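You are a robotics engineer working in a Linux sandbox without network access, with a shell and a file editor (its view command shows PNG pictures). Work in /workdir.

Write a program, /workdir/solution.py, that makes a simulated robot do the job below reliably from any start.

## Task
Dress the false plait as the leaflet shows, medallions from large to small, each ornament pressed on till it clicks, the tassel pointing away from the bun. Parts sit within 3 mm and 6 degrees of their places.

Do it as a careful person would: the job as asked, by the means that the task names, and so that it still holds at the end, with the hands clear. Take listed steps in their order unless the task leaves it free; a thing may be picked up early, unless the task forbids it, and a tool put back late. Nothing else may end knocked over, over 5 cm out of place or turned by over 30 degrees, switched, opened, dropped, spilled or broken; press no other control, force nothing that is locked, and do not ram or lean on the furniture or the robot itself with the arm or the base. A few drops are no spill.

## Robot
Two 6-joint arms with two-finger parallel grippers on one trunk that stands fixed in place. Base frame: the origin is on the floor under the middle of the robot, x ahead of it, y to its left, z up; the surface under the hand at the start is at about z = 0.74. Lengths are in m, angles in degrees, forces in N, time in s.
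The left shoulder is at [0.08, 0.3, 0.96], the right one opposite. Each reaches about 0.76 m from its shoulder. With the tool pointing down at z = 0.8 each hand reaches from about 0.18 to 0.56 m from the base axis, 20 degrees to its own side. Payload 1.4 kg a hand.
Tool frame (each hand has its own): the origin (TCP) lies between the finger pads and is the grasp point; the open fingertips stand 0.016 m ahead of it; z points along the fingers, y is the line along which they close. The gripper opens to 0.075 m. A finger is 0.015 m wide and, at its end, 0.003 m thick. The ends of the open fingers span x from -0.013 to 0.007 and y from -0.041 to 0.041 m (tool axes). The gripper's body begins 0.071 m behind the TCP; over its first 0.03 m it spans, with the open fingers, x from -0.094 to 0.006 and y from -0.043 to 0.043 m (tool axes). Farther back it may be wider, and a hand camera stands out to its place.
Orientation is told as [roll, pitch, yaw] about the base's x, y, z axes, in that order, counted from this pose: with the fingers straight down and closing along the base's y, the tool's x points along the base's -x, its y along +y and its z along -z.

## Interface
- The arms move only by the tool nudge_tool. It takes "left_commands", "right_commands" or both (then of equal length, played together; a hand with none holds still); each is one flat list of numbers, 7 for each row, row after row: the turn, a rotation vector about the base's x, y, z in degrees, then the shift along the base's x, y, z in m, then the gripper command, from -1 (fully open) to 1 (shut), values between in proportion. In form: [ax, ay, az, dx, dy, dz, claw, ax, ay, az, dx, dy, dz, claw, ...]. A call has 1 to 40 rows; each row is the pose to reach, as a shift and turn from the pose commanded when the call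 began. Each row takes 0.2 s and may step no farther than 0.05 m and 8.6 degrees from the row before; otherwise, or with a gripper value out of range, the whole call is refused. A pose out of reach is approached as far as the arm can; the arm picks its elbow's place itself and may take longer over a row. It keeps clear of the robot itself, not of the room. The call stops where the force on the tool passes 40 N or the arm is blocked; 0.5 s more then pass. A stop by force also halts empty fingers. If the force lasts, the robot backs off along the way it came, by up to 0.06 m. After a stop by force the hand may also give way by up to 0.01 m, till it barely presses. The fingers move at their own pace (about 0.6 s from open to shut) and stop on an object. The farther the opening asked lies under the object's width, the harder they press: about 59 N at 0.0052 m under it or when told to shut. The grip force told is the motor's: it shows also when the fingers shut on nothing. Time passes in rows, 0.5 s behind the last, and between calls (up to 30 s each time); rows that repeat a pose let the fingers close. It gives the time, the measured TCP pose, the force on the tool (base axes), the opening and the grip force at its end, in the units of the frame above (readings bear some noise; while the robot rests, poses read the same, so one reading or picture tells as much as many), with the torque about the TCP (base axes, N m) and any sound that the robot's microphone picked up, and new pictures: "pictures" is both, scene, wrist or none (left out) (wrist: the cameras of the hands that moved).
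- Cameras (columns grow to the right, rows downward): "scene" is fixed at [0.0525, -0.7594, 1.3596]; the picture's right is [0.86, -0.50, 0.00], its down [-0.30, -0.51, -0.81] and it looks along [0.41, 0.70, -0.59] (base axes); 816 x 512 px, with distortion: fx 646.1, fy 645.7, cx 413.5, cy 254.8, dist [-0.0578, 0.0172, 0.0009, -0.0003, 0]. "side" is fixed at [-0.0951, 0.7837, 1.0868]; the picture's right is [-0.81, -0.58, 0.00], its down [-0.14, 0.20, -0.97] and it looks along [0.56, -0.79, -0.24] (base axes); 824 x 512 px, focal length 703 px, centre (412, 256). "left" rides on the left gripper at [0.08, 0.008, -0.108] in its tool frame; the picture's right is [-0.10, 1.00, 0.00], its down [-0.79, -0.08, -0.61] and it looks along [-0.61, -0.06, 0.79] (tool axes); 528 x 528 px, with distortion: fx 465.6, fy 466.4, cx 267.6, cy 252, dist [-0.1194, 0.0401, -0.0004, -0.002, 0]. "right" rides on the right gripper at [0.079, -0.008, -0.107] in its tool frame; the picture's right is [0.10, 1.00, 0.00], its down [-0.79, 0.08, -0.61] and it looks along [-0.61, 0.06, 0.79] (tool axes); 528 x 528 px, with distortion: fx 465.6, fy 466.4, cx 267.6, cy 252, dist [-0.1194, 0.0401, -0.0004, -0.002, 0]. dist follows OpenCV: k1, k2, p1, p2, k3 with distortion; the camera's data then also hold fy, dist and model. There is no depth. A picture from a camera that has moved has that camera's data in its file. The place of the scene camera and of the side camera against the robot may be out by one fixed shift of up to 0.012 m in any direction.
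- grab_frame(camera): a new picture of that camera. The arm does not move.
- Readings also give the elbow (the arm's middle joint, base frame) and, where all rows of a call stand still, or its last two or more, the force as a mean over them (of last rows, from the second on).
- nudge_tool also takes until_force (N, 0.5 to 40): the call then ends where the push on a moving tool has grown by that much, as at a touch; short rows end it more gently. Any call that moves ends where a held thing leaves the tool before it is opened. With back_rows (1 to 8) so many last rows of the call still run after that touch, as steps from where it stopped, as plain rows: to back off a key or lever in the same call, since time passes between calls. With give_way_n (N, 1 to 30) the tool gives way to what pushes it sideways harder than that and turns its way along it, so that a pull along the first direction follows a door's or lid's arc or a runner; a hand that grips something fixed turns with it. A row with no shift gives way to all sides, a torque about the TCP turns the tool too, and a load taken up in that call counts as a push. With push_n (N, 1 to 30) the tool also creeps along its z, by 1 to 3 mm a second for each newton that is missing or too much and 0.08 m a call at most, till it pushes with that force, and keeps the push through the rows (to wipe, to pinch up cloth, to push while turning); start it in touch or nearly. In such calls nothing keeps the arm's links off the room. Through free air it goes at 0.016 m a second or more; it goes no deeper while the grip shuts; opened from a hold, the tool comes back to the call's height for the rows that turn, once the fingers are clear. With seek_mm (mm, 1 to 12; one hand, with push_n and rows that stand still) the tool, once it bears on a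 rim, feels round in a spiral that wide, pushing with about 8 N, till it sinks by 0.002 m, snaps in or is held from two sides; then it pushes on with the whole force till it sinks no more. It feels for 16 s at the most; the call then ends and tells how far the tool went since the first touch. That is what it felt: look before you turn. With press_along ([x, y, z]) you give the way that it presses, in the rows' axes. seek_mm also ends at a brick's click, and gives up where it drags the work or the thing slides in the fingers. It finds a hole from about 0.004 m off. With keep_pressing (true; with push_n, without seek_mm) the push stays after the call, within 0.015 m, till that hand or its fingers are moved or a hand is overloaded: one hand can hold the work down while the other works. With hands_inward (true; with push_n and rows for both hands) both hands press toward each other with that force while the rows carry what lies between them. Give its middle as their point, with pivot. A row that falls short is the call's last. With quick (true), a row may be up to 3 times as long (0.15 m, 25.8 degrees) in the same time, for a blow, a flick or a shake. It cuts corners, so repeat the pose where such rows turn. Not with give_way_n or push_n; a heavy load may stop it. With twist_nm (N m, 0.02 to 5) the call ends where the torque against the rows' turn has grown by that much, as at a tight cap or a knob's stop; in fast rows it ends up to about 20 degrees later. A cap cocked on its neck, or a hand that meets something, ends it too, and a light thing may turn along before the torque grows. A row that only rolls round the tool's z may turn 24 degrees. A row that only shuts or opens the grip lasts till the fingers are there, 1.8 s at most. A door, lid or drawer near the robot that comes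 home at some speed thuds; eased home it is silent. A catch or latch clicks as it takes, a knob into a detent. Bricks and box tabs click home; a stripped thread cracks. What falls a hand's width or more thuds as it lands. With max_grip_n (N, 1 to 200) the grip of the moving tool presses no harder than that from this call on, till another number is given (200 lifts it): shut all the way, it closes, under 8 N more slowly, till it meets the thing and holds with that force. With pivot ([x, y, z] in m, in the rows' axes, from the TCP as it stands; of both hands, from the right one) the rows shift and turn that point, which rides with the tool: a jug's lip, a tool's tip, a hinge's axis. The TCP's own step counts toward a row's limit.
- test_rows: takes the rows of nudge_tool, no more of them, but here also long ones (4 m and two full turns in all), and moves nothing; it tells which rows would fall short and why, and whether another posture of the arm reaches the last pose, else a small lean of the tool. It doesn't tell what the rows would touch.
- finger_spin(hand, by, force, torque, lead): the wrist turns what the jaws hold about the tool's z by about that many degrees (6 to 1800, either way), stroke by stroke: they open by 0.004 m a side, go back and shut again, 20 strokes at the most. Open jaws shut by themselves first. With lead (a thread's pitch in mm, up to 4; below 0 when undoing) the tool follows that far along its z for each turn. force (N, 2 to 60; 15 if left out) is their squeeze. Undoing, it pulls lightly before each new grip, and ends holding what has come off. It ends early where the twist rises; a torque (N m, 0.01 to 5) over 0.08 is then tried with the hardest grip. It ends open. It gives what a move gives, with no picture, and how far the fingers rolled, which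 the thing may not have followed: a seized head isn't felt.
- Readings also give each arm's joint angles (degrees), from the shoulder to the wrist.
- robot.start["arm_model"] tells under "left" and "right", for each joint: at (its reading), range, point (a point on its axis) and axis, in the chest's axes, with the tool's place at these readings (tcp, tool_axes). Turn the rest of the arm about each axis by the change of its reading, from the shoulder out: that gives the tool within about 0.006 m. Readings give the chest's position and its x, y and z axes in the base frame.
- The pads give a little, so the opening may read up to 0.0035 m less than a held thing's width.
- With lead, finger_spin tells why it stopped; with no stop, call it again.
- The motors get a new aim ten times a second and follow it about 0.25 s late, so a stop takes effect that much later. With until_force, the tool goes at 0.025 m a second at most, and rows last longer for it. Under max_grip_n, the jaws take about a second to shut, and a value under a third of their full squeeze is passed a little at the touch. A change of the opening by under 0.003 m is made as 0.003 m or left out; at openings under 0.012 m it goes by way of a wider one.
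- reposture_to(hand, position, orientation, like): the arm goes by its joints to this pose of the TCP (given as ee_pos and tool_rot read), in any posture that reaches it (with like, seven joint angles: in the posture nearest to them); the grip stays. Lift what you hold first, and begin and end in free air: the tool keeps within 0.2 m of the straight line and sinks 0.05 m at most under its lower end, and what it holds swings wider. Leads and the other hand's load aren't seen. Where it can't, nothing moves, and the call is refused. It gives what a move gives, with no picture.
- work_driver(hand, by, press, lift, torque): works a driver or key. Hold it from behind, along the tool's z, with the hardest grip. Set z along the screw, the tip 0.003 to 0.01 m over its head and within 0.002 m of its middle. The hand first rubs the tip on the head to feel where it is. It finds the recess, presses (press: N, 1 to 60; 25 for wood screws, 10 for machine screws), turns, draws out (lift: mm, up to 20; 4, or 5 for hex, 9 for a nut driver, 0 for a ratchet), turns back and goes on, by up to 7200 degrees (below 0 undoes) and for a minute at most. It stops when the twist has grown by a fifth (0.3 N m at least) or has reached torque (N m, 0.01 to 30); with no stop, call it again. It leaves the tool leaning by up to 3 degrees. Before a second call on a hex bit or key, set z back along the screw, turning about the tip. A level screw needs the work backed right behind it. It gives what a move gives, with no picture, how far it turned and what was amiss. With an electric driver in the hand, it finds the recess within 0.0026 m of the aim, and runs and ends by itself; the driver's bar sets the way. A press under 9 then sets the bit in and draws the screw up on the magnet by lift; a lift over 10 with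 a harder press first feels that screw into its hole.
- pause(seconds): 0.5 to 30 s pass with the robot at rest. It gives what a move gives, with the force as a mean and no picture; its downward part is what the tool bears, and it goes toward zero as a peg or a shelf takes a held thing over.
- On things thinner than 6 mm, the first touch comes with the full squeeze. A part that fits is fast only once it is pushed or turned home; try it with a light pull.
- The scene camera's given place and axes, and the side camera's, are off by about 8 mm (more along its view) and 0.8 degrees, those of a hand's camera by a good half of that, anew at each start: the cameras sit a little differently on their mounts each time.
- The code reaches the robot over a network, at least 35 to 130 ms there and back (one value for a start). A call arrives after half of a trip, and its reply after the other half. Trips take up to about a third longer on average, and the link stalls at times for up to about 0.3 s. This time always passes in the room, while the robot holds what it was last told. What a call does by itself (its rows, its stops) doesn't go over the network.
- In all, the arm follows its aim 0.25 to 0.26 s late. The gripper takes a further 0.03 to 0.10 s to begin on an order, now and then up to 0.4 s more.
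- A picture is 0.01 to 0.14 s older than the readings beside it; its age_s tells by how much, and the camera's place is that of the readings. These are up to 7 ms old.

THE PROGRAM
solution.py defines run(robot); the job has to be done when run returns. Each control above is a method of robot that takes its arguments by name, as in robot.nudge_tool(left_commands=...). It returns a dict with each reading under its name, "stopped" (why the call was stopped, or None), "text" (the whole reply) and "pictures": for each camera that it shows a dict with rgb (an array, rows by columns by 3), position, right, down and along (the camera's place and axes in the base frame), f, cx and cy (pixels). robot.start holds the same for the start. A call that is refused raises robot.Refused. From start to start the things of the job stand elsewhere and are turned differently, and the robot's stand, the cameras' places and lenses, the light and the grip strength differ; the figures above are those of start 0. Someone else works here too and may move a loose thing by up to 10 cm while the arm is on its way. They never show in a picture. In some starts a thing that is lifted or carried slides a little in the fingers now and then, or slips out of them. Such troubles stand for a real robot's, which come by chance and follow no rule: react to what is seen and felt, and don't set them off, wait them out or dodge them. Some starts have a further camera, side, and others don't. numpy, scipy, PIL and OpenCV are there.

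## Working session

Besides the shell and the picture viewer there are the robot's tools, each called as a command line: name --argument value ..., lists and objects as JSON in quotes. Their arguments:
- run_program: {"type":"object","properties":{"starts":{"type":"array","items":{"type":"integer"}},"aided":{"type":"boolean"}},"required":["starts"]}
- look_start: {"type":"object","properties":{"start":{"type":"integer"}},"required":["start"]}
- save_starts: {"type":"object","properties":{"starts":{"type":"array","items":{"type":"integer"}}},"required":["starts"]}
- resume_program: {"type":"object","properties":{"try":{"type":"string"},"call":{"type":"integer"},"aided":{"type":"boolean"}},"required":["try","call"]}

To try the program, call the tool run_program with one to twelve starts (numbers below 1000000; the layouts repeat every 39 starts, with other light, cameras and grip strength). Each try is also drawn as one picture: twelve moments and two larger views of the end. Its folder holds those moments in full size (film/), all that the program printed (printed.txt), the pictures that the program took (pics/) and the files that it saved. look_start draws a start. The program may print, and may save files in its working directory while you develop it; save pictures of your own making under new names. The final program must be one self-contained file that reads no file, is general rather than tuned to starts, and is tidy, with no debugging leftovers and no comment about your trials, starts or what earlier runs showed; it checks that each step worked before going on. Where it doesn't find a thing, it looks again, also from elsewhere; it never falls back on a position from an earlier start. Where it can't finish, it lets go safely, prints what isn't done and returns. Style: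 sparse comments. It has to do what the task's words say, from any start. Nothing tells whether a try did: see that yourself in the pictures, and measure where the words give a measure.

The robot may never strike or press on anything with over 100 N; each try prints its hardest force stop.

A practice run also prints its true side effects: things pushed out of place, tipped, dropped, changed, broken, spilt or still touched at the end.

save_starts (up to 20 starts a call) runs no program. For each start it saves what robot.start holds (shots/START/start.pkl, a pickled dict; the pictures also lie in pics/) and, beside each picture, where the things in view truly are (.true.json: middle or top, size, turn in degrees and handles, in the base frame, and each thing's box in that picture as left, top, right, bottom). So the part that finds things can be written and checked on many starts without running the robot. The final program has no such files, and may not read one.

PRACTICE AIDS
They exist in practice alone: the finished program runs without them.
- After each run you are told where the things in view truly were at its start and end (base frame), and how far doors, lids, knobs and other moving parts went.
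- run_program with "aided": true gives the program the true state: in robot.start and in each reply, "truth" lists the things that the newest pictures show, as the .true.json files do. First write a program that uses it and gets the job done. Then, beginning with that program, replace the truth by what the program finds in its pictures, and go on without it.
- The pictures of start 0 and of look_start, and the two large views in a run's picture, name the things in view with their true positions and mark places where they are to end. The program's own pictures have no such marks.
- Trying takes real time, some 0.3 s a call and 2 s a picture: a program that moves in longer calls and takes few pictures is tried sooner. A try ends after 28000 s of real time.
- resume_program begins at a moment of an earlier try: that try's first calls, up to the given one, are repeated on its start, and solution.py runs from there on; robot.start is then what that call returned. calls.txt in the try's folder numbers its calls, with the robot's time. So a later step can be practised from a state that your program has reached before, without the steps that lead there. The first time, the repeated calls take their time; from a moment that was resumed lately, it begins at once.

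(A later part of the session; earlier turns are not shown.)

```bash
cd /workdir && cat dev/src/20*
```

```text
# -------------------------------------------------------------------- vision

Edges = namedtuple("Edges", "points pixels normals")
Sighting = namedtuple("Sighting", "pose covariance support")


def camera_pose(picture):
    axes = np.transpose([picture[name] for name in ("right", "down", "along")])
    return Pose(picture["position"], turn(turn_vector(axes)))


class View:
    """A picture with its camera's pose; hidden pixels are NaN."""

    def __init__(self, picture, camera):
        self.rgb = picture["rgb"].astype(np.float32)
        self.camera = camera
        self.focal = np.array([picture["f"], picture.get("fy", picture["f"])])
        self.centre = np.array([picture["cx"], picture["cy"]])
        self.dist = np.array(picture.get("dist", np.zeros(5)), float)

    def project(self, points):
        local = (points - self.camera.p) @ self.camera.R
        depth = np.maximum(local[..., 2], 1e-3)
        x, y = local[..., 0] / depth, local[..., 1] / depth
        k1, k2, p1, p2, k3 = self.dist
        r = np.minimum(x * x + y * y, 2)
        a, b = np.clip(x, -2, 2), np.clip(y, -2, 2)
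        return np.stack([x * k + 2 * p1 * a * b + p2 * (r + 2 * a * a),
                         y * k + p1 * (r + 2 * b * b) + 2 * p2 * a * b], -1) * self.focal + self.centre

    def rays(self, pixels):
        raw = ((np.array(pixels, float) - self.centre) / self.focal).reshape(-1, 1, 2)
        flat = cv2.undistortPoints(raw, np.eye(3), self.dist)[:, 0]
        return np.c_[flat, np.ones(len(flat))] @ self.camera.R.T

    def on_plane(self, pixels, z):
        rays = self.rays(pixels)
        return self.camera.p + rays * (z - self.camera.p[2]) / np.minimum(rays[:, 2:], -1e-3)

    def scale(self, point):
        """Pixels per metre at a point."""
        return self.focal[0] / max((point - self.camera.p) @ self.camera.R[:, 2], 0.03)

    def at(self, pixels):
        pixels = np.clip(pixels, -9, 9999).astype(np.float32)
        grid = pixels.reshape(len(pixels), -1, 2)
        colours = cv2.remap(self.rgb, grid, None, cv2.INTER_LINEAR, borderValue=(np.nan,) * 3)
        return colours.reshape(pixels.shape[:-1] + (3,))

    def sample(self, points):
        return self.at(self.project(points))

    def hide(self, points):
        mask = np.zeros(self.rgb.shape[:2], np.uint8)
        outline = cv2.convexHull(np.clip(self.project(points), -3e3, 3e3).round().astype(np.int32))
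        cv2.fillConvexPoly(mask, outline, 1)
        self.rgb[mask > 0] = np.nan


def hue_and_saturation(rgb):
    hsv = cv2.cvtColor(np.nan_to_num(rgb).astype(np.float32).reshape(1, -1, 3), cv2.COLOR_RGB2HSV)
    hsv = hsv.reshape(rgb.shape)
    return (hsv[..., 0] + 60) % 360 - 60, hsv[..., 1]


def find_fingertips(view):
    """The shift of a hand camera on its mount, from the open fingers' outline, or None."""
    bright = view.rgb.max(-1)
    smooth = np.log(cv2.GaussianBlur(bright, (0, 0), 1.0) + 10)
    nominal = (FINGERTIP + [0, FULL_GAP / 2, 0]) * np.array([[1, -1, 1], [1, 1, 1]])
    tips = []
    for tip, hull in zip(view.project(nominal), finger_hulls(FULL_GAP)):
        corners = view.project(hull) - tip
        x, y = (tip - 60).round().astype(int)
        score, count = 0, 0
        for a, b, steps in ((5, 1, 8), (1, 0, 3), (0, 3, 8)):
            side = corners[b] - corners[a]
            out = unit(side[::-1] * [1, -1])
            out *= 3 * np.sign(out @ (corners[a] - corners.mean(0)))
            for spot in corners[a] + side * (np.arange(steps)[:, None] + 0.5) / steps:
                outside, inside = (smooth[y + v:y + v + 120, x + u:x + u + 120] for u, v in
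                                   np.round([spot + out, spot - out]).astype(int))
                score, count = score + np.tanh(2 * (outside - inside)), count + 1
        if score.max() < 0.55 * count:
            return None
        v, u = np.unravel_index(score.argmax(), score.shape)
        x, y = x + u - 10, y + v - 7
        patch = cv2.resize(bright[y:y + 20, x:x + 20], None, fx=5, fy=5, interpolation=cv2.INTER_CUBIC)
        dark = patch < (np.median(patch[55:90, 35:65]) + np.median(patch[:25])) / 2
        labels = cv2.connectedComponents(dark.astype(np.uint8))[1]
        rows, columns = np.nonzero(labels == labels[75, 50])
        top = rows.min()
        tips.append([x + (columns[rows < top + 25].mean() + 0.5) / 5 - 0.5, y + top / 5 - 0.5])
    rays = view.rays(tips)
    span = nominal[1] - nominal[0]
    depths = np.linalg.lstsq(rays.T * [-1, 1], span, rcond=None)[0]
    seen = view.camera.p + rays * depths[:, None]
    shift = (nominal - seen).mean(0)
    if np.linalg.norm(seen[1] - seen[0] - span) > 0.002 or np.linalg.norm(shift) > 0.025:
        return None
    return shift


def trace(view, pose, points, outward, reach, chroma=None):
    """Search across an outline for a fall in `chroma`, or without it for a row of pearls."""
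    along = np.cross(UP, outward) * 1e-4
    pixels = view.project(pose(points))
    tangents = unit(view.project(pose(points + along)) - pixels + 1e-12)
    normals = tangents[:, ::-1] * [1, -1]
    facing = ((view.project(pose(points + outward * 1e-4)) - pixels) * normals).sum(1)
    normals[facing < 0] *= -1
    half = 0 if chroma else int(round(2 * PEARL_RADIUS * view.scale(pose(points.mean(0)))))
    size = int(2 * reach) + 4
    steps = np.arange(-size - half, size + half + 1) / 2
    width = 1.5 if chroma else 0.4 * half
    grid = (pixels[:, None, None] + normals[:, None, None] * steps[:, None]
            + tangents[:, None, None] * np.linspace(-width, width, 5)[:, None, None])
    colours = view.at(grid)
    profile = (colours @ np.array(chroma) if chroma else colours.min(-1)).mean(1)
    fall = -gaussian_filter1d(profile, 1.2, order=1, axis=1, mode="nearest", truncate=2.5)
    if not chroma:
        fall = np.sqrt(np.maximum(-fall[:, :-2 * half], 0) * np.maximum(fall[:, 2 * half:], 0))
        steps = steps[half:-half]
    known, fall = np.isfinite(fall), np.nan_to_num(fall)
    best, peak = fall.argmax(1), fall.max(1)
    near = np.abs(steps - steps[best][:, None]) <= 1.5
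    weight = np.maximum(fall - 0.5 * peak[:, None], 0) * near
    offset = (weight * steps).sum(1) / (weight.sum(1) + 1e-9)
    good = (peak > 2) & (np.abs(offset) < reach) & known[:, size] & (known | ~near).all(1)
    return Edges(points[good], (pixels + normals * offset[:, None])[good], normals[good])


def adjust(pose, prior, spread, J, miss, weight):
    """One least-squares step; gives the new pose and its covariance."""
    stiffness = np.diag(1 / np.square(spread))
    covariance = np.linalg.inv(J.T * weight @ J + stiffness)
    step = -covariance @ (J.T @ (weight * miss) + stiffness @ (pose - prior))
    return pose.moved(step[:3], step[3:]), covariance


def fit(view, pose, prior, spread, edges, tolerance):
    """Robustly move `pose` so that its outline meets the edges."""
    points, pixels, normals = (np.concatenate(field) for field in zip(*edges))
    if len(points) < 8:
        return None

    def misses(trial):
        return ((view.project(trial(points)) - pixels) * normals).sum(1)

    for _ in range(6):
        miss = misses(pose)
        J = np.array([misses(pose.moved(d[:3], d[3:])) - miss for d in np.eye(6) * 1e-6]).T * 1e6
        pose, covariance = adjust(pose, prior, spread, J, miss, 3 / (1 + (miss / tolerance) ** 2) ** 2)
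    return Sighting(pose, covariance, int((np.abs(misses(pose)) < 1).sum()))


def ring_scores(view, plane, reach, radii):
    """A grid on the plane, and for each radius how much a bright ring surrounds colour there."""
    cell = 0.0007
    steps = np.arange(-reach - radii[-1] - 0.004, reach + radii[-1] + 0.004, cell)
    grid = plane(np.stack(np.broadcast_arrays(steps[:, None], steps, 0.0), -1))
    colours = cv2.GaussianBlur(view.sample(grid), (3, 3), 0.9)
    white = np.log(colours.min(-1) + 25)
    vivid = np.log(colours.max(-1) + 25) - white

    def shifted(image, by):
        matrix = np.float32([[1, 0, -by[1] / cell], [0, 1, -by[0] / cell]])
        return cv2.warpAffine(image, matrix, image.shape[::-1], flags=cv2.INTER_NEAREST)

    scores = np.zeros((len(radii),) + white.shape, np.float32)
    for way in spokes(24):
        inner = np.maximum(*(np.minimum(white - shifted(white, inset), shifted(vivid, inset) - vivid)
                             for inset in (-0.0021 * way, -0.0030 * way)))
        outer = 2 * (white - shifted(white, 0.0022 * way)) + 0.15
        evidence = np.clip(np.nan_to_num(np.minimum(inner, outer)), 0, 0.3) / (0.3 * 24)
        for score, radius in zip(scores, radii):
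            score += shifted(evidence, radius * way)
    return grid, scores


def harmonics(values):
    """Spectrum round a ring of samples, some of them hidden."""
    known = np.isfinite(values)
    if known.mean() < 0.3:
        return np.zeros(len(values), complex)
    centred = np.where(known, values - values[known].mean(), 0)
    return np.fft.fft(centred.reshape(len(values), -1).mean(1)).conj() / known.mean() / len(values)


def pearl_spectrum(view, pose, part):
    beads = view.sample(pose(spokes(192)[:, None] * (part.radius - PEARL_INSET + np.c_[[-6e-4, 0, 6e-4]])))
    return harmonics(beads.min(-1) / (beads.max(-1) + 5))


def face_yaw(view, pose, part):
    """How far the part is turned from `pose` about its own axis; None for a tassel without cones."""
    ring = part.radius - PEARL_INSET
    ways = spokes(180)[:, None]
    if part is MOON:
        face = view.sample(pose(ways * np.linspace(0.1, 0.7, 12)[:, None] * ring - 0.0006 * UP))
        return np.angle(-harmonics(face.min(-1))[1])
    face = view.sample(pose(ways * np.linspace(0.45, 0.72, 8)[:, None] * ring - 0.0004 * UP))
    gold = face[..., 0] if part.hues[1] > 100 else face[..., 1]
    folds = 12 if part is TASSEL else part.folds
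    yaw = np.angle(harmonics(gold / face.sum(-1).clip(1))[folds]) / folds
    if part is not TASSEL:
        return yaw
    yaws = yaw + np.arange(12) * np.pi / 6
    strands = circle(yaws[:, None, None] + STRANDS[:, None] + [-0.04, 0, 0.04]).reshape(12, -1, 1, 3)
    hue, saturation = hue_and_saturation(view.sample(pose(strands * np.c_[0.02:0.034:0.003] - 0.001 * UP)))
    tufts = view.sample(pose(strands * np.c_[0.043:0.05:0.003])).max(-1)
    cones = ((hue > 25) & (hue < 62) & (saturation > 0.55)).mean((1, 2))
    score = cones - (tufts > 0.55 * np.nanmedian(face.max(-1))).mean((1, 2))
    return yaws[score.argmax()] if score.max() > 0.2 else None


def has_colour(view, pose, part):
    ring = part.radius - PEARL_INSET
    face = view.sample(pose(spokes(48)[:, None] * np.linspace(0.5 * ring, ring - 0.0028, 4)[:, None]))
    face = face[np.isfinite(face[..., 0])]
    if len(face) < 50:
        return False
    chroma = np.ptp(face, axis=1)
    hue, saturation = hue_and_saturation(face[chroma >= np.median(chroma)].mean(0))
    return saturation > 0.25 and part.hues[0] < hue < part.hues[1]


def confirm_part(view, guess, part):
    """Fit the ring of pearls; their number and the enamel's colour must be the part's."""
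    ring, ways, pose = part.radius - PEARL_INSET, spokes(48), guess
    if not has_colour(view, guess, part):
        return None
    for reach, tolerance in ((0.002, 3.0), (0.0015, 2.0), (0.001, 1.5), (0.0008, 1.2)):
        edges = trace(view, pose, ways * ring, ways, reach * view.scale(pose.p))
        sighting = fit(view, pose, guess, [0.02] * 3 + [0.1, 0.1, 0.001], [edges], tolerance)
        if sighting is None:
            return None
        pose = sighting.pose
    whole = sighting.support >= max(22, 36 * np.isfinite(view.sample(pose(ways * ring))).mean())
    if not whole or 16 + np.abs(pearl_spectrum(view, pose, part))[16:48].argmax() != part.pearls:
        return None
    yaw = face_yaw(view, pose, part)
    return None if yaw is None else match_face(view, pose @ level([0, 0, 0], yaw), part)


def find_parts(view, plane, reach, parts):
    """The parts whose faces lie near `plane`, within `reach` of its origin."""
    rings = [part.radius - PEARL_INSET for part in parts]
    radii = np.arange(0.88 * min(rings), 1.13 * max(rings), 0.0006)
    grid, scores = ring_scores(view, plane, reach, radii)
    found = {}
    for part, ring in zip(parts, rings):
        fitting = np.abs(radii / ring - 1) < 0.13
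        best = scores[fitting].max(0)
        peaks = np.argwhere((best == maximum_filter(best, 5)) & (best > 0.2))
        for i, j in sorted(peaks, key=lambda peak: -best[tuple(peak)])[:25]:
            radius = radii[fitting][scores[fitting, i, j].argmax()]
            guess = Pose(view.camera.p + (grid[i, j] - view.camera.p) * ring / radius, plane.R)
            sighting = confirm_part(view, guess, part)
            if sighting:
                found[part] = sighting
                break
    return found


def paint_face(part, spots, slant):
    """Where rim, enamel and inlay show at spots of a face (complex, in mm) seen along `slant`."""
    radius, ring = 1000 * part.radius, 1000 * (part.radius - PEARL_INSET)

    def raised(height):
        return spots + height * slant

    def dome(offset, size):
        behind = np.minimum((offset * slant.conj()).real, 0)
        return np.abs(offset) ** 2 - behind ** 2 / (1 + np.abs(slant) ** 2) < size ** 2

    def nearest_spoke(count):
        angle = np.angle(raised(0.36))
        return np.exp(1j * (angle - wrap(angle, 2 * np.pi / count)))

    enamel = np.abs(spots) < radius - 4.2
    rim = ~enamel * (1 - 0.9 * dome(spots * (1 - ring / np.abs(spots)), 1.3))
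    if part is MOON:
        crescent = (np.abs(raised(1.05)) < 8.7) & (np.abs(raised(1.35) - 3.7) > 6.3)
        return rim, enamel & ~crescent, crescent
    inlay = np.abs(raised(0.55)) < 0.316 * radius
    if part.folds == 8:
        gem = raised(0.36) - 0.624 * ring * nearest_spoke(8)
        inlay |= (np.abs(gem) < 0.107 * radius + 0.55) & ~dome(gem, 0.107 * radius - 0.22)
    else:
        inlay |= (np.abs((raised(0.36) / nearest_spoke(12)).imag) < 0.76) & enamel
    inlay &= ~dome(raised(0.45), min(3.4, 0.177 * radius))
    return rim, enamel & ~inlay, inlay


class Face:
    """A part's face as it should look near `pose`, to be compared with the picture's chroma."""

    def __init__(self, view, pose, part, blur):
        self.view, self.blur, self.cell = view, blur, part.radius / 36
        steps = (np.arange(216) - 107.5) * self.cell / 3
        spots = steps[:, None] + 1j * steps
        eye = pose.inverse()(view.camera.p)
        slant = (complex(*eye[:2]) - spots) / max(eye[2], 0.01)
        layers = np.dstack(paint_face(part, 1000 * spots, slant)).astype(np.float32)
        layers = cv2.GaussianBlur(layers, (0, 0), 2)[1::3, 1::3]
        self.spots, self.slant = spots[1::3, 1::3], slant[1::3, 1::3]
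        self.points = np.dstack([self.spots.real, self.spots.imag, np.zeros(self.spots.shape)])
        shading = [layers[..., :2] * self.points[..., [axis]] / part.radius for axis in (0, 1)]
        self.layers = np.dstack([layers, *shading, np.ones(self.spots.shape)])
        self.inside = np.abs(self.spots - 0.0005 * self.slant) < part.radius - 0.0006

    def compare(self, pose):
        """The share of the picture that the face explains, both images, and where they count."""
        chroma = self.view.sample(pose(self.points)) @ [[1, 0.5], [-1, 0.5], [0, -1]]
        known = np.isfinite(chroma[..., 0]) & self.inside
        if known.sum() < 0.45 * self.inside.sum():
            return 0, None, None, None
        stack = np.where(known[..., None], np.dstack([chroma, self.layers]), 0)
        stack = cv2.GaussianBlur(stack.astype(np.float32), (0, 0), self.blur)
        seen, basis = np.split(stack / stack[..., -1:].clip(1e-3), [2], -1)
        drawn = basis @ np.linalg.lstsq(basis[known], seen[known], rcond=None)[0]
        return 1 - (seen - drawn)[known].var(0).sum() / (seen[known].var(0).sum() + 1e-9), seen, drawn, known

    def improve(self, pose, prior):
        for _ in range(4):
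            score, seen, drawn, known = self.compare(pose)
            if seen is None:
                return None
            slant, spots = self.slant[known], self.spots[known]
            flows = np.broadcast_arrays(1, 1j, -slant, -slant * spots.imag, slant * spots.real, 1j * spots)
            flows = np.stack(flows, -1)[:, None] @ np.kron(np.eye(2), pose.R.T)
            dx, dy = np.gradient((seen + drawn) / 2, self.cell, axis=(0, 1))
            J = (dx[known, :, None] * flows.real + dy[known, :, None] * flows.imag).reshape(-1, 6)
            miss = (seen - drawn)[known].ravel()
            weight = 1 / (30 * self.blur ** 2 * (miss.var() + miss ** 2 / 4) + 1e-3)
            pose, covariance = adjust(pose, prior, [0.01] * 3 + [0.1, 0.1, 0.2], J, miss, weight)
        return Sighting(pose, covariance, score)


def match_face(view, guess, part, doubt=0.0):
    """The exact pose of a face that lies within `doubt` above or below the guess in the picture."""
    poses = [guess.moved(view.camera.R[:, 1] * by) for by in np.arange(-doubt, doubt + 1e-4, 0.002)]
    for blur, kept in ((3, 4), (2, 1), (1.1, 1)):
        face = Face(view, poses[0], part, blur)
        sightings = sorted(filter(None, (face.improve(pose, guess) for pose in poses)), key=lambda s: -s.support)
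        if not sightings:
            return None
        poses = [sighting.pose for sighting in sightings[:kept]]
    best = sightings[0]
    if part is MOON:
        yaw = np.angle(pearl_spectrum(view, best.pose, part)[part.pearls]) / part.pearls
        best = best._replace(pose=best.pose @ level([0, 0, 0], yaw))
    return best if best.support > 0.65 else None


def hair_half_width(x):
    return np.interp(x, [-0.216, -0.205, -0.18, -0.14, -0.118, -0.108, 0.15, 0.159],
                     [0, 0.038, 0.055, 0.055, 0.042, 0.028, 0.015, 0], left=-1, right=-1)


def plait_edges(view, pose, dressed, reach):
    """Bare pads and their pins, the pearls of mounted parts, and the felt's border."""
    eye = pose.inverse()(view.camera.p)
    edges = []
    for part in PARTS:
        stud = np.array([*part.stud, 0])
        if part in dressed:
            ring = seat(part)(spokes(24) * (part.radius - PEARL_INSET))
            edges.append(trace(view, pose, ring, spokes(24), reach))
            continue
        away = np.arctan2(*(stud - eye)[1::-1])
        rim = circle(away + np.radians(np.r_[-85:-24:10, 25:86:10]))
        pin = circle(away + np.radians(np.r_[110:251:28]))
        points = stud + np.vstack([rim * PAD_RADIUS, pin * PIN_RADIUS])
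        edges.append(trace(view, pose, points, np.vstack([rim, -pin]), reach, PAD_CHROMA[part.pad]))
    border = [(x, y * FELT_HALF[1], 0, y) for x in np.arange(-0.21, 0.211, 0.007) for y in (-1, 1)]
    border += [(x * FELT_HALF[0], y, x, 0) for y in np.arange(-0.049, 0.05, 0.007) for x in (-1, 1)]
    points = np.array([(x, y, FELT_Z - PAD_Z) for x, y, _, _ in border])
    outward = np.array([(x, y, 0.0) for _, _, x, y in border])
    sight = points + (eye - points) / (eye - points)[:, 2:] * np.linspace(0, 0.02, 5)[:, None, None]
    clear = (np.abs(sight[..., 1]) > hair_half_width(sight[..., 0]) + 0.004).all(0)
    return edges, trace(view, pose, points[clear], outward[clear], 1.5 * reach, (-0.3, 0, 1))


def plait_likeness(view, pose, dressed):
    """How much each visible spot looks like the plait at `pose`: dark hair, pale felt, coloured studs."""
    x = np.arange(-0.2, 0.135, 0.008)
    hair = np.array([(a, side * 0.8 * hair_half_width(a), -0.007) for a in x for side in (-1, 1)])
    for part in dressed:
        hair = hair[np.linalg.norm(hair[:, :2] - part.stud, axis=1) > part.radius + 0.004]
    felt = np.array([(a, side * 0.047, FELT_Z - PAD_Z) for a in x[12:] + 0.02 for side in (-1, 1)])
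    votes = [(105 - view.sample(pose(hair)).max(-1)) / 25, (view.sample(pose(felt)).min(-1) - 75) / 25]
    for part in PARTS:
        spots = spokes(10) * 0.0065 + [*part.stud, 0]
        if part in dressed:
            spots = seat(part)(spokes(10) * (part.radius - 0.005))
        votes.append(view.sample(pose(spots)) @ PAD_CHROMA[part.pad] / 15 - 1)
    votes = np.concatenate(votes).clip(-1, 1)
    return votes[np.isfinite(votes)]


def plait_guesses(view, expected, dressed):
    """Poses that put studs of the right colour on the coloured spots in the picture."""
    hue, saturation = hue_and_saturation(cv2.GaussianBlur(view.rgb, (3, 3), 1))
    vivid = (saturation > 0.4) & (np.ptp(view.rgb, axis=-1) > 35)
    matches = []
    for colour, low, high in (("red", -25, 10), ("green", 95, 170), ("blue", 205, 255)):
        mask = (vivid & (hue > low) & (hue < high)).astype(np.uint8)
        mask = cv2.morphologyEx(mask, cv2.MORPH_CLOSE, np.ones((5, 5)))
        _, _, stats, centres = cv2.connectedComponentsWithStats(mask)
        for index in 1 + np.argsort(-stats[1:, 4])[:7]:
            for part in PARTS:
                spot = view.on_plane(centres[index], PAD_Z + FACE_HEIGHT * (part in dressed))[0]
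                if (part.pad == colour and stats[index, 4] > 120
                        and np.linalg.norm(spot - view.camera.p) < 0.5):
                    matches.append((np.array([*part.stud, FACE_HEIGHT * (part in dressed)]), spot))
    guesses = []
    if expected is not None:
        guesses += [expected] + [expected.moved(spot - expected(stud)) for stud, spot in matches]
    for (stud, spot), (other_stud, other_spot) in combinations(matches, 2):
        model, seen = complex(*(other_stud - stud)[:2]), complex(*(other_spot - spot)[:2])
        if abs(seen) > 0.02 and 0.85 < abs(model / seen) < 1.15:
            guess = level([0, 0, 0], np.angle(seen / model))
            spot = view.camera.p + (spot - view.camera.p) * abs(model / seen)
            guesses.append(guess.moved(spot - guess(stud)))
    return guesses


def find_plait(view, expected, dressed):
    guesses = plait_guesses(view, expected, dressed)
    ranked = sorted(guesses, key=lambda guess: -plait_likeness(view, guess, dressed).sum())
    best = None
    for guess in guesses[:expected is not None] + ranked[:4]:
        pose = guess
        for reach, tolerance in ((9, 7.0), (6, 4.0), (4, 2.0), (2.5, 1.2), (2, 1.0)):
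            studs, border = plait_edges(view, pose, dressed, reach)
            sighting = fit(view, pose, guess, [0.01] * 3 + [0.03] * 3, studs + [border], tolerance)
            if sighting is None:
                break
            pose = sighting.pose
        else:
            votes = plait_likeness(view, pose, dressed)
            unmoved = expected is not None and np.linalg.norm((pose - expected) * [1, 1, 1, 0.2, 0.2, 0.2]) < 0.025
            convincing = (sum(len(edges.points) for edges in studs) >= 14 and pose.tilt < 0.2
                          and sighting.support >= (22 if unmoved else 70) and votes.sum() > 5 + 0.25 * len(votes))
            if convincing and (best is None or sighting.support > best.support):
                best = sighting
    return best
```

```bash
cd /workdir && cat dev/exp/logger.py; cat runs/016_start0/out.txt | cut -c1-200 | tail -70; tail -12 runs/016_start0/printed.txt | cut -c1-250
```

```text
# ---- dev only
import pickle, traceback
np.set_printoptions(precision=2, suppress=True, linewidth=200)
class Logged:
    def __init__(s, robot):
        s._r = robot; s.start = robot.start; s.Refused = robot.Refused; s.log = [('start', {}, robot.start)]; s.last = robot.start
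    def __getattr__(s, name):
        f = getattr(s._r, name)
        def call(**kw):
            try: r = f(**kw)
            except s.Refused as e:
                s.log.append((name, kw, 'REFUSED ' + str(e))); raise
            s.log.append((name, kw, r)); s.last = r
            return r
        return call
    def note(s, tag, **kw): s.log.append(('note', tag, kw))
def truth_parts(T):
    out = {}
    for x in (T['things'] if isinstance(T, dict) else T):
        n = x['name']
        if 'centre' not in x: continue
        c = np.array(x['centre'], float)
        if n == 'false plait': out['plait'] = level([c[0], c[1], PAD_Z], np.radians(x['yaw'])); continue
        if 'tassel' in n: p = TASSEL; c -= .021 * circle(np.radians(x['yaw']))
        elif 'moon' in n: p = MOON
        elif 'sun' in n: p = PARTS[2]
        elif 'head' in n: p = PARTS[0]
        elif 'medallion' in n: p = min(PARTS[3:8], key=lambda p: abs(2 * p.radius - x['size'][0]))
        else: continue
        c[2] = x['foot_top_z'][0] + FACE_HEIGHT
        out[p] = level(c, np.radians(x['yaw'])); out[p].raw = x
    return out
_run = run
def run(robot):
    import contextlib
    robot = Logged(robot); err = ''
    with open('out.txt', 'w') as f, contextlib.redirect_stdout(f):
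        try: _run(robot)
        except Exception: err = traceback.format_exc(); print(err)
        finally: pickle.dump(robot.log, open('log.pkl', 'wb'))
    print(err[-400:] or ''.join(l for l in open('out.txt') if l[0].isupper())[-300:])
#28  see first 0.97 jump [ 1.9  0.7 -0.7  0.1 -0.2  0.3] res [-0.5  0.3  0.7] off [ 2.4 -0.2  0.7  1.9 -1.3 -4. ] 
#29  see first 0.96 jump [ 0.   0.2 -0.1  0.4 -0.1  0.2] res [ 0. -0. -0.] off [ 2.4 -0.3  0.7  1.9 -1.3 -3.9] 
  settle [ 0.7 -1.5 -0. ] -> [ 0.7 -0.2 -0.2] 1
  settle [0.6 0.  1.1] -> [0.6 0.  1.1] 0
#30  held change [ 0.  -0.2  0.   0.1 -0.1 -0. ] pinch in part [ 0.1  0.5 -2.6] gap -1.3
  see plait 153.00 jump [-1.6 -0.8  1.3 -0.2  0.1 -0.1] res [ 0.1 -0.2 -0.3] off [ 2.6 -0.2  0.7  1.8 -1.2 -4.1] 
#31  held change [-0.  0.  0.  0.  0. -0.] pinch in part [ 0.1  0.5 -2.7] gap -1.3
  see plait 129.00 jump [ 0.8  1.2  0.2 -0.2  0.2  0.2] res [-0.1 -0.3 -0.1] off [ 2.3 -0.2  0.8  1.8 -1.  -3.9] 
  settle [-1.9  2.2  2.6] -> [-0.5  0.2  0.2] 6
  settle [-0.5  0.2  5.7] -> [ 0.5 -1.7  0.4] 5
  press [ 0.3 -2.   0.1] snap 5
#32#33  see plait 164.00 jump [ 0.5 -0.3  0.6 -0.1  0.  -0. ] res [ 0.  -0.1 -0.2] off [ 2.3 -0.2  0.8  1.8 -1.  -3.9] 
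  see first 0.96 jump [ 0.8  1.4 -0.5 -0.  -0.3  0.2] res [-0.  0.  0.] off [ 2.3 -0.2  0.8  1.8 -1.  -3.9] 
seen (True, True) [ 0.31  0.5  -0.33  0.    0.   -0.43]
true first [-0.1  0.1  0.2  0.   0.   0. ] 0
plan second call 154 left [-57.  20.   0.] None
#34  see second 0.96 jump [ 1.7  0.8 -0.5 -0.3  0.5 -0.1] res [-0.1  0.2  0.3] off [ 2.2 -0.2  0.9  1.8 -1.  -3.9] 
#35  see second 0.95 jump [-0.4 -0.  -0.1  0.2  0.   0.3] res [ 0.1 -0.  -0.1] off [ 2.2 -0.2  0.8  1.8 -1.  -3.9] 
  settle [2.2 0.6 0. ] -> [-0.3 -0.3 -0.2] 2
  settle [0.5 1.4 1.8] -> [-0.8 -0.1 -1.1] 1
#36  held change [ 1.  -2.4 -1.  -0.8 -0.4  0.1] pinch in part [-2.7 -1.2 -3.8] gap -1.2
  see plait 108.00 jump [-0.5 -0.1 -0.  -0.3  0.2 -0.2] res [-0.1 -0.2  0. ] off [ 2.1 -0.2  0.8  1.9 -0.8 -3.9] 
#37  held change [ 0.3 -0.6 -0.4 -0.4 -0.1  0. ] pinch in part [-3.3 -1.5 -3.4] gap -1.2
  see plait 97.00 jump [-1.1 -1.   0.2 -0.2 -0.  -0.2] res [ 0.2  0.  -0. ] off [ 2.3 -0.2  0.7  2.  -0.8 -4.1] 
  settle [0.7 1.  1.5] -> [-0.8 -0.  -0.5] 4
  settle [-0.8 -0.   5. ] -> [ 0.7 -2.5  0.8] 5
  press [ 1.3 -2.7 -0.4] snap 5
#38#39  see plait 142.00 jump [ 0.8  0.1  0.6 -0.2  0.  -0. ] res [-0.  -0.3 -0.2] off [ 2.3 -0.1  0.7  2.  -0.7 -4. ] 
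  see second 0.96 jump [-1.3  3.7  2.1  0.1 -0.  -0.2] res [ 0. -0. -0.] off [ 2.3 -0.1  0.7  2.  -0.7 -4. ] 
seen (True, True) [-1.1  -0.5   1.68  0.    0.   -0.25]
true second [-0.  -0.1  0.2  0.   0.   0. ] 0
plan third call 187 right [47. 20.  0.] None
#40  see third 0.94 jump [-1.2  1.2 -7.7  0.  -0.3  0.4] res [-1.8 -2.3  4. ] off [ 0.5  0.3  0.2 -1.7  2.8  1.4] 
#41  see third 0.92 jump [ 1.   1.4 -3.3 -0.1 -0.3 -0.1] res [-0.8 -1.   1.4] off [ 0.5  0.   0.2 -1.5  2.7  1.3] 
Traceback (most recent call last):
  File "solution.py", line 1243, in run
    try: _run(robot)
         ~~~~^^^^^^^
  File "solution.py", line 1201, in run
    job.dress(part)
    ~~~~~~~~~^^^^^^
  File "solution.py", line 1260, in g
    r = f(*a, **k)
  File "solution.py", line 1178, in dress
    self.pick(arm, part, grasp)
    ~~~~~~~~~^^^^^^^^^^^^^^^^^^
  File "solution.py", line 1111, in pick
    arm.settle(goal.moved(UP * (arm.tool - goal)[2]), PINCH, 2)
    ~~~~~~~~~~^^^^^^^^^^^^^^^^^^^^^^^^^^^^^^^^^^^^^^^^^^^^^^^^^
  File "solution.py", line 1260, in g
    r = f(*a, **k)
  File "solution.py", line 749, in settle
    self.move([before + 1.4 * self.slack(before, way) + 2.2 * change.clip(-0.016, 0.016) + way * boost, before])
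    ~~~~~~~~~^^^^^^^^^^^^^^^^^^^^^^^^^^^^^^^^^^^^^^^^^^^^^^^^^^^^^^^^^^^^^^^^^^^^^^^^^^^^^^^^^^^^^^^^^^^^^^^^^^^
  File "solution.py", line 715, in move
    stopped = self.send(aims)
  File "solution.py", line 1260, in g
    r = f(*a, **k)
  File "solution.py", line 697, in send
    reply = self.robot.nudge_tool(**{f"{self.side}_commands": list(map(float, rows))}, **options)
  File "solution.py", line 1215, in call
    try: r = f(**kw)
             ~^^^^^^
Refused: row 2 steps farther than a row can; nothing moved

(**{f"{self.side}_commands": list(map(float, rows))}, **options)
  File "solution.py", line 1215, in call
    try: r = f(**kw)
             ~^^^^^^
           ~~~~~~~~~~~~^^
Refused: row 2 steps farther than a row can; nothing moved
```

```bash
cd /workdir && cat runs/016_start0/out.txt | cut -c1-170 | head -62; 
```

```text
#4  see plait 256.00 jump new res [ 1.1 -0.4  0.7] off [ 0.   0.5  0.5  1.3 -0.6 -0. ] 
#5  see plait 175.00 jump [-1.5 -1.1 -2.1  0.5  0.  -0. ] res [-0.   0.1  0.2] off [-0.1  0.5  0.3  1.3 -1.  -0.3] 
#6  see plait 174.00 jump [ 5.4 -2.1 -2.2 -2.1  0.1 -2.6] res [ 0.  -0.7 -0.5] off [ 0.  -0.3  0.6 -1.3  1.4  2. ] 
#7  see head 0.98 jump new res [-1.2  0.2  1.6] off [-0.  -0.3  0.6 -1.4  1.4  2. ] 
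  see moon 0.96 jump new res [-3.  -1.6  7.9] off [-0.  -0.4  0.5 -1.2  1.5  2. ] 
  see third 0.92 jump new res [-1.5 -0.5  2.1] off [-0.1 -0.4  0.5 -1.2  1.6  2. ] 
  see tassel 0.96 jump new res [ 0.5 -0.  -1.2] off [-0.1 -0.4  0.5 -1.2  1.6  2. ] 
plan head call 16 right [32. 20.  0.] None
#8  see head 0.97 jump [ 2.  -3.7  0.1 -1.6  0.2 -0.4] res [ 0.   0.1 -0.1] off [ 0.2 -0.5  0.8 -1.2  2.   1. ] 
#9  see head 0.97 jump [ 0.3  0.5  0.4 -1.3  0.2 -0. ] res [-0.2 -0.2  0.2] off [ 0.1 -0.4  0.7 -1.2  2.4  0.8] 
  settle [-1.6  0.8 -0. ] -> [0.6 0.2 0.4] 2
  settle [ 0.2 -0.3  2.8] -> [ 0.4  0.2 -0.1] 1
#10  held change [ 2.   1.4 -1.7 -0.5  0.1 -0.2] pinch in part [ 1.2 -1.5 -2.2] gap -1.2
  see plait 58.00 jump [ 1.7  2.3  6.2 -0.   0.6 -1.1] res [-0.2 -0.7 -0.6] off [ 0.6  0.3  0.7 -1.6  2.   0.9] 
#11  held change [ 0.  0. -0.  0. -0. -0.] pinch in part [ 1.2 -1.6 -2.1] gap -1.2
  see plait 51.00 jump [-0.3  0.5  0.2 -0.   0.3  0.2] res [-0.  -0.  -0.1] off [ 0.6  0.4  0.5 -1.5  1.9  0.9] 
  settle [-1.6 -2.1  2.1] -> [-0.2  0.6  1.2] 4
  settle [-0.2  0.6  6.7] -> [ 0.8 -0.3  1. ] 5
  press [-0.4  1.2 -1. ] snap 5
#12#13  see plait 91.00 jump [-0.8  0.   0.3 -0.1  0.1  0. ] res [ 0.1  0.  -0.1] off [ 0.5  0.5  0.4 -1.6  1.9  1. ] 
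  see head 0.97 jump [-0.5 -1.   1.6 -0.2 -0.2  0. ] res [ 0.  0. -0.] off [ 0.5  0.5  0.4 -1.6  1.9  1. ] 
seen (True, True) [ 0.15 -0.28  0.63  0.    0.   -0.07]
true head [-0.2 -0.4  0.2  0.   0.   0. ] 0
plan moon call 49 right [61. 27.  0.] None
#14  see moon 0.97 jump [ 0.4  2.4 -7.9 -1.5  0.1  0. ] res [-1.4 -3.   3.7] off [ 0.4  0.1  0.  -1.2  2.4  0.6] 
#15  see moon 0.95 jump [ 1.5  4.4 -4.2 -2.5  0.5  0. ] res [-1.1 -2.3  2.1] off [-0.2 -0.3  0.1 -1.1  3.1  0.4] 
  settle [-0.6  0.8 -0. ] -> [-0.3  0.1 -0.1] 1
  settle [ 0.1 -0.   2.5] -> [-0.1 -0.  -0. ] 1
#16  held change [ 1.5  4.1 -2.2 -2.3 -0.8  0.2] pinch in part [ 4.1 -1.5 -1.2] gap -1.2
  see plait 63.00 jump [ 1.  -0.2  5.5  0.9  0.6 -1.1] res [-0.2  0.1 -0.5] off [ 0.4  0.5  0.2 -1.4  2.6  1.2] 
#17  held change [ 0.2  0.5 -0.3 -0.1  0.6  0.1] pinch in part [ 4.6 -1.7 -0.9] gap -1.2
  see plait 57.00 jump [-1.5  1.2  0.6 -0.   0.3  0.2] res [ 0.1 -0.2 -0.1] off [ 0.2  0.7  0.1 -1.4  2.6  1.5] 
  settle [-1.7 -1.9  0.8] -> [0.3 0.8 1. ] 5
  settle [0.3 0.8 6.5] -> [0.8 0.3 0.2] 2
  ! stopped in row 3 (right hand): the arm was blocked; the commanded pose is now the measured one
  press [-0.6  0.5  0.8]  8
Seek moon snap
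#18  ! stopped in row 1 (right hand): the force on the tool passed its limit at 40 N (the readings are from after the stop); the commanded pose is now the measured one
#19  see plait 52.00 jump [ 0.6 -1.1  0.9 -0.  -0.  -0.1] res [ 0.1  0.2 -0.2] off [ 0.3  0.8  0.1 -1.4  2.7  1.5] 
  see moon 0.95 jump [ 0.  -1.   5.7 -2.4  0.5  1.2] res [ 0.3  0.7 -0.4] off [ 0.2  0.7  0.3 -1.8  2.7  1.4] 
seen (True, True) [-3.72  2.   -2.16  0.    0.    1.42]
true moon [-0.3  1.4  0.2  0.   0.   1. ] 0
#20#21  see sun 0.97 jump new res [-0.8  0.5  1.6] off [ 2.3 -0.2  0.9  1.5 -1.  -3.7] 
  see first 0.95 jump new res [-2.7 -0.1  3.4] off [ 2.3 -0.2  0.8  1.5 -1.  -3.7] 
  see second 0.97 jump new res [-2.   0.7  2.5] off [ 2.3 -0.3  0.8  1.5 -1.  -3.7] 
  see fourth 0.95 jump new res [ 0.7  0.  -1.5] off [ 2.3 -0.2  0.8  1.5 -1.1 -3.8] 
  see fifth 0.82 jump new res [-2.6  0.6  4.1] off [ 2.3 -0.2  0.8  1.5 -1.  -3.7] 
plan sun call 90 left [-12.  20.   0.] None
#22  see sun 0.97 jump [ 0.3 -0.7  0.4  0.4 -0.4  0.1] res [ 0.1 -0.  -0.1] off [ 2.4 -0.2  0.9  1.7 -1.1 -3.7] 
#23  see sun 0.95 jump [-0.8  0.6  0.2  0.2 -0.   0.1] res [ 0.4 -0.2 -0.4] off [ 2.3 -0.3  0.9  1.7 -1.1 -3.7] 
  settle [-0.9 -0.7 -0. ] -> [ 0.4 -0.7  0.2] 1
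  settle [ 1.6 -0.1  1.7] -> [ 0.   0.6 -1.2] 1
#24  held change [-0.1 -0.1  0.8  0.3 -0.3 -0.3] pinch in part [-0.1 -0.  -5.8] gap -1.5
  see plait 109.00 jump [-1.3 -0.6 -1.5  0.1  0.1  0.5] res [0.  0.1 0.1] off [ 2.5 -0.2  0.6  1.7 -1.2 -3.9] 
#25  held change [-0.3  0.1  0.2 -0.  -0.   0. ] pinch in part [ 0.   0.2 -6. ] gap -1.5
  see plait 78.00 jump [ 0.3 -0.2 -0.2  0.  -0.   0.1] res [-0.  0.  0.] off [ 2.5 -0.2  0.6  1.7 -1.2 -4. ] 
  settle [0.3 0.1 1.4] -> [0.6 0.5 0.2] 5
  settle [0.6 0.5 5.7] -> [-0.4 -0.6  1.3] 5
  press [-0.2  0.5  1.2] snap 3
#26#27  see plait 88.00 jump [ 0.7 -0.2  0.1 -0.  -0.1 -0.1] res [-0.   0.   0.1] off [ 2.5 -0.2  0.6  1.8 -1.2 -4. ] 
  see sun 0.96 jump [-0.1 -0.4 -0.  -0.3 -0.7  7.5] res [-0.2  0.1  0.2] off [ 2.5 -0.2  0.6  1.8 -1.2 -4. ] 
seen (True, True) [-0.33 -0.98  1.31  0.    0.    7.53]
```

```bash
cd /workdir && grep -v "see " runs/016_start3/out.txt | cut -c1-130
```

```text
plan head call 16 right [-3. 20. -0.] None
  settle [-1.1 -0.  -0. ] -> [-0.3 -0.8  0.4] 2
  settle [-0.2 -0.3  3.4] -> [0.6 0.6 0.1] 3
#10  held change [ 0.   0.2  0.2 -0.4  0.3  0.1] pinch in part [ 0.1  0.5 -3.9] gap -1.1
#11  held change [ 0.   0.  -0.   0.1  0.   0.1] pinch in part [ 0.1  0.5 -3.9] gap -1.1
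  settle [-2.1 -0.6  3.7] -> [-0.8  0.2 -0.5] 1
  settle [-0.8  0.2  5. ] -> [ 0.4 -0.   2.7] 5
  press [-0.6  0.5  0.1] snap 4
seen (True, True) [ 0.04 -0.3   0.56  0.    0.   -0.06]
true head [0.  1.5 0.2 0.  0.  0. ] 0
plan moon call 47 right [12. 20.  0.] None
  settle [-0.6 -0.9 -0. ] -> [-0.3 -0.6  0.1] 1
  settle [0.  0.5 2.6] -> [-0.9  0.4 -0.4] 6
#16  held change [ 1.9  0.9 -1.6 -0.4  0.3 16.2] pinch in part [ 0.3 -3.  -2.6] gap -1.1
#17  held change [ 0.7  0.1 -0.7  0.5  1.   0.3] pinch in part [ 0.4 -3.7 -1.9] gap -1.1
  settle [-1.  -2.6  2.6] -> [ 0.5 -0.7 -0.9] 2
  settle [ 0.5 -0.7  4.6] -> [-0.3  0.5  1.1] 3
  press [-1.   0.4  1.7]  9
  ! stopped in row 3 (right hand): it sank and bears again, or is held from two sides; the commanded pose is now the measured one
Seek moon snap
seen (True, True) [-0.11  0.85 -0.84  0.    0.    0.65]
true moon [-0.5  0.3  0.2  0.   0.   0. ] 0
plan sun call 92 left [-35.  20.  -0.] None
  settle [-3.6  0.5 -0. ] -> [ 0.4 -0.7  0.8] 1
  settle [-0.8  0.6  1.4] -> [-0.8  0.2  0.8] 2
#24  held change [ 0.6 -0.7 -0.3 -0.9 -0.2  0.2] pinch in part [-1.3 -1.2 -2.6] gap -1.5
#25  held change [ 0.1 -0.2 -0.2 -0.  -0.  -0. ] pinch in part [-1.5 -1.3 -2.4] gap -1.5
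  settle [-3.5  2.3  1.8] -> [0.4 0.  0.5] 2
  settle [0.4 0.  6. ] -> [ 0.3 -0.4  0.9] 4
  press [ 0. -1.  1.] snap 4
seen (True, True) [-0.96 -0.9   1.74  0.    0.    0.07]
true sun [-0.6  1.3  0.2  0.   0.   0. ] 0
plan first call 121 left [-20.  20.   0.] None
  settle [-4.5  1.1 -0. ] -> [-0.1  0.2  0.9] 1
  settle [1.4 0.4 4. ] -> [-0.3 -0.4 -1. ] 4
#30  held change [ 1.2 -1.  -0.8  0.5 -0.1  0. ] pinch in part [-1.  -1.4 -3.9] gap -1.2
#31  held change [-0.  0.  0.  0. -0. -0.] pinch in part [-1.  -1.3 -3.9] gap -1.2
  settle [-3.6  1.6  1.8] -> [-0.2  0.5 -0.2] 3
  settle [-0.2  0.5  5.3] -> [ 0.2 -1.   1. ] 5
  press [ 0.7 -0.8 -0.4] snap 4
seen (True, True) [ 0.36  0.65 -0.51  0.    0.   -0.18]
true first [-0.   0.3  0.2  0.   0.   0. ] 0
plan second call 154 left [-35.  27.  -0.] None
  settle [-6.3  1.5 -0.1] -> [-0.4  0.8  1.2] 2
  settle [-0.2  0.5  3.2] -> [-0.  -0.1  0.9] 3
#36  held change [ 2.6 -3.1 -2.3 -0.  -1.2  0.4] pinch in part [-3.1 -2.6  0. ] gap -1.5
#37  held change [ 0.5 -0.6 -0.4 -0.2 -0.3  0.1] pinch in part [-3.7 -3.1  0.5] gap -1.5
  settle [-3.7  2.8  1.2] -> [-1.1  0.4 -0.7] 8
  settle [-1.1  0.4  4.8] -> [ 0.2 -0.3  2.7] 5
  press [ 1.6 -3.8 -1.5] snap 5
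seen (True, True) [-0.25 -0.22  0.69  0.    0.   -0.24]
true second [0.  0.4 0.2 0.  0.  0. ] 0
plan third call 193 right [12. 20. -0.] None
  settle [-1.1  0.9 -0. ] -> [-0.2  0.7 -0.1] 2
  settle [-1.3  0.7 -0.5] -> [-1.3  0.4 -0.7] 6
#42  held change [ 0.   0.2  0.   0.2 -0.2  0.6] pinch in part [ 0.5 -1.2 -4.4] gap -1.7
#43  held change [-0. -0.  0.  0. -0.  0.] pinch in part [ 0.5 -1.2 -4.5] gap -1.7
  settle [-3.1  0.3 -0.4] -> [0.5 0.1 0.1] 1
  settle [0.5 0.1 5.6] -> [0.4 0.5 0.4] 1
  press [ 0.3  0.4 -0.8] snap 5
seen (True, True) [-0.03  0.32 -0.14  0.    0.    0.08]
true third [-0.  -0.5  0.2  0.   0.   0. ] 0
plan fourth call 225 left [-5. 20.  0.] [ 0.4  -0.1   0.77]
  settle [-3.9 -0.4 -0. ] -> [ 0.2 -0.3  0.6] 1
  settle [-1.2  0.2  1.6] -> [-0.6 -0.   0.3] 2
#48  held change [ 0.7 -0.3 -0.9  0.9 -0.2 -0. ] pinch in part [-0.4 -1.3 -2.5] gap -1.6
#49  held change [ 0.2 -0.1 -0.2  0.1  0.2  0. ] pinch in part [-0.5 -1.6 -2.3] gap -1.6
  settle [-1.5 -0.1  3.8] -> [-0.4  0.2 -0.2] 3
#50plan fourth call 248 right [14. 20. -0.] None
  settle [-1.9 -2.8 -0. ] -> [1.5 0.8 0.6] 2
  settle [-2.1 -1.9 -1.8] -> [ 0.2 -0.7 -1.7] 6
#53  held change [ 1.4  0.5 -2.  -0.4 -0.4  0. ] pinch in part [ 0.5 -1.4 -3.4] gap -1.6
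#54  held change [-0.1 -0.   0.1 -0.1  0.1 -0.1] pinch in part [ 0.4 -1.3 -3.6] gap -1.6
  settle [-3.  -0.5 -0.4] -> [ 0.8 -0.2 -0.5] 4
  settle [ 0.8 -0.2  5. ] -> [ 0.8 -0.4 -0.7] 3
  press [ 1.1 -0.6 -1.1] snap 4
seen (True, True) [ 0.18 -0.43  0.79  0.    0.    0.72]
true fourth [ 0.  -0.3  0.2  0.   0.   0. ] 0
plan fifth call 284 left [ 9. 20.  0.] [ 0.4  -0.1   0.77]
  settle [-3.4 -0.1 -0. ] -> [ 0.3 -0.4  0.7] 1
  settle [ 0.4 -0.5  4.5] -> [-0.3 -0.7  0.8] 3
#59  held change [-0.2 -0.1 -0.   0.  -0.  -0.1] pinch in part [-0.1 -0.3 -2.9] gap -1.1
#60  held change [-0.1  0.   0.1  0.1  0.1  0. ] pinch in part [-0.1 -0.1 -3. ] gap -1.1
  settle [-1.6  0.4  4.4] -> [-0.3  0.2 -1. ] 4
#61plan fifth call 309 right [14. 20. -0.] None
  settle [-2.  -1.9 -0. ] -> [ 1.2 -0.   0.3] 2
  settle [-1.4 -1.1 -1.3] -> [ 0.9  0.1 -1. ] 2
#64  held change [-0.3  0.   0.   1.  -0.4  0.6] pinch in part [-0.1  1.1 -4.8] gap -1.5
#65  held change [ 0.1  0.  -0.1  0.   0.   0. ] pinch in part [-0.1  1.  -4.8] gap -1.5
  settle [-2.2 -0.7 -0.2] -> [0.8 0.1 0. ] 6
  settle [0.8 0.1 5.5] -> [ 0.3 -0.8  0.2] 3
  press [ 0.2 -0.5 -0.1] snap 4
seen (True, True) [0.02 0.13 0.22 0.   0.   0.48]
true fifth [0.  0.1 0.2 0.  0.  0. ] 0
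plan tassel call 343 right [-79.  12.  -0.] None
  settle [-2.6  0.7 -0. ] -> [ 1.5 -1.4 -0.1] 2
  settle [-1.6  0.6 -1. ] -> [-0.3 -0.1 -1.2] 6
#70  held change [ 0.6 -1.8  0.2 -0.8  0.1 -1.9] pinch in part [-1.8 -0.7 -5.8] gap -1.4
#71  held change [-0.1  0.2  0.2  0.1 -0.1  0.1] pinch in part [-1.6 -0.6 -6. ] gap -1.4
  settle [-1.7  0.3  0.3] -> [ 0.8 -0.2 -0.7] 7
  settle [ 0.8 -0.2  4.8] -> [-0.5 -0.7  0.8] 5
  press [-0.5 -0.4  0.3] snap 4
seen (True, True) [-0.89 -0.35  1.79  0.    0.    0.03]
true tassel [0.  0.1 0.2 0.  0.  0. ] 0
```

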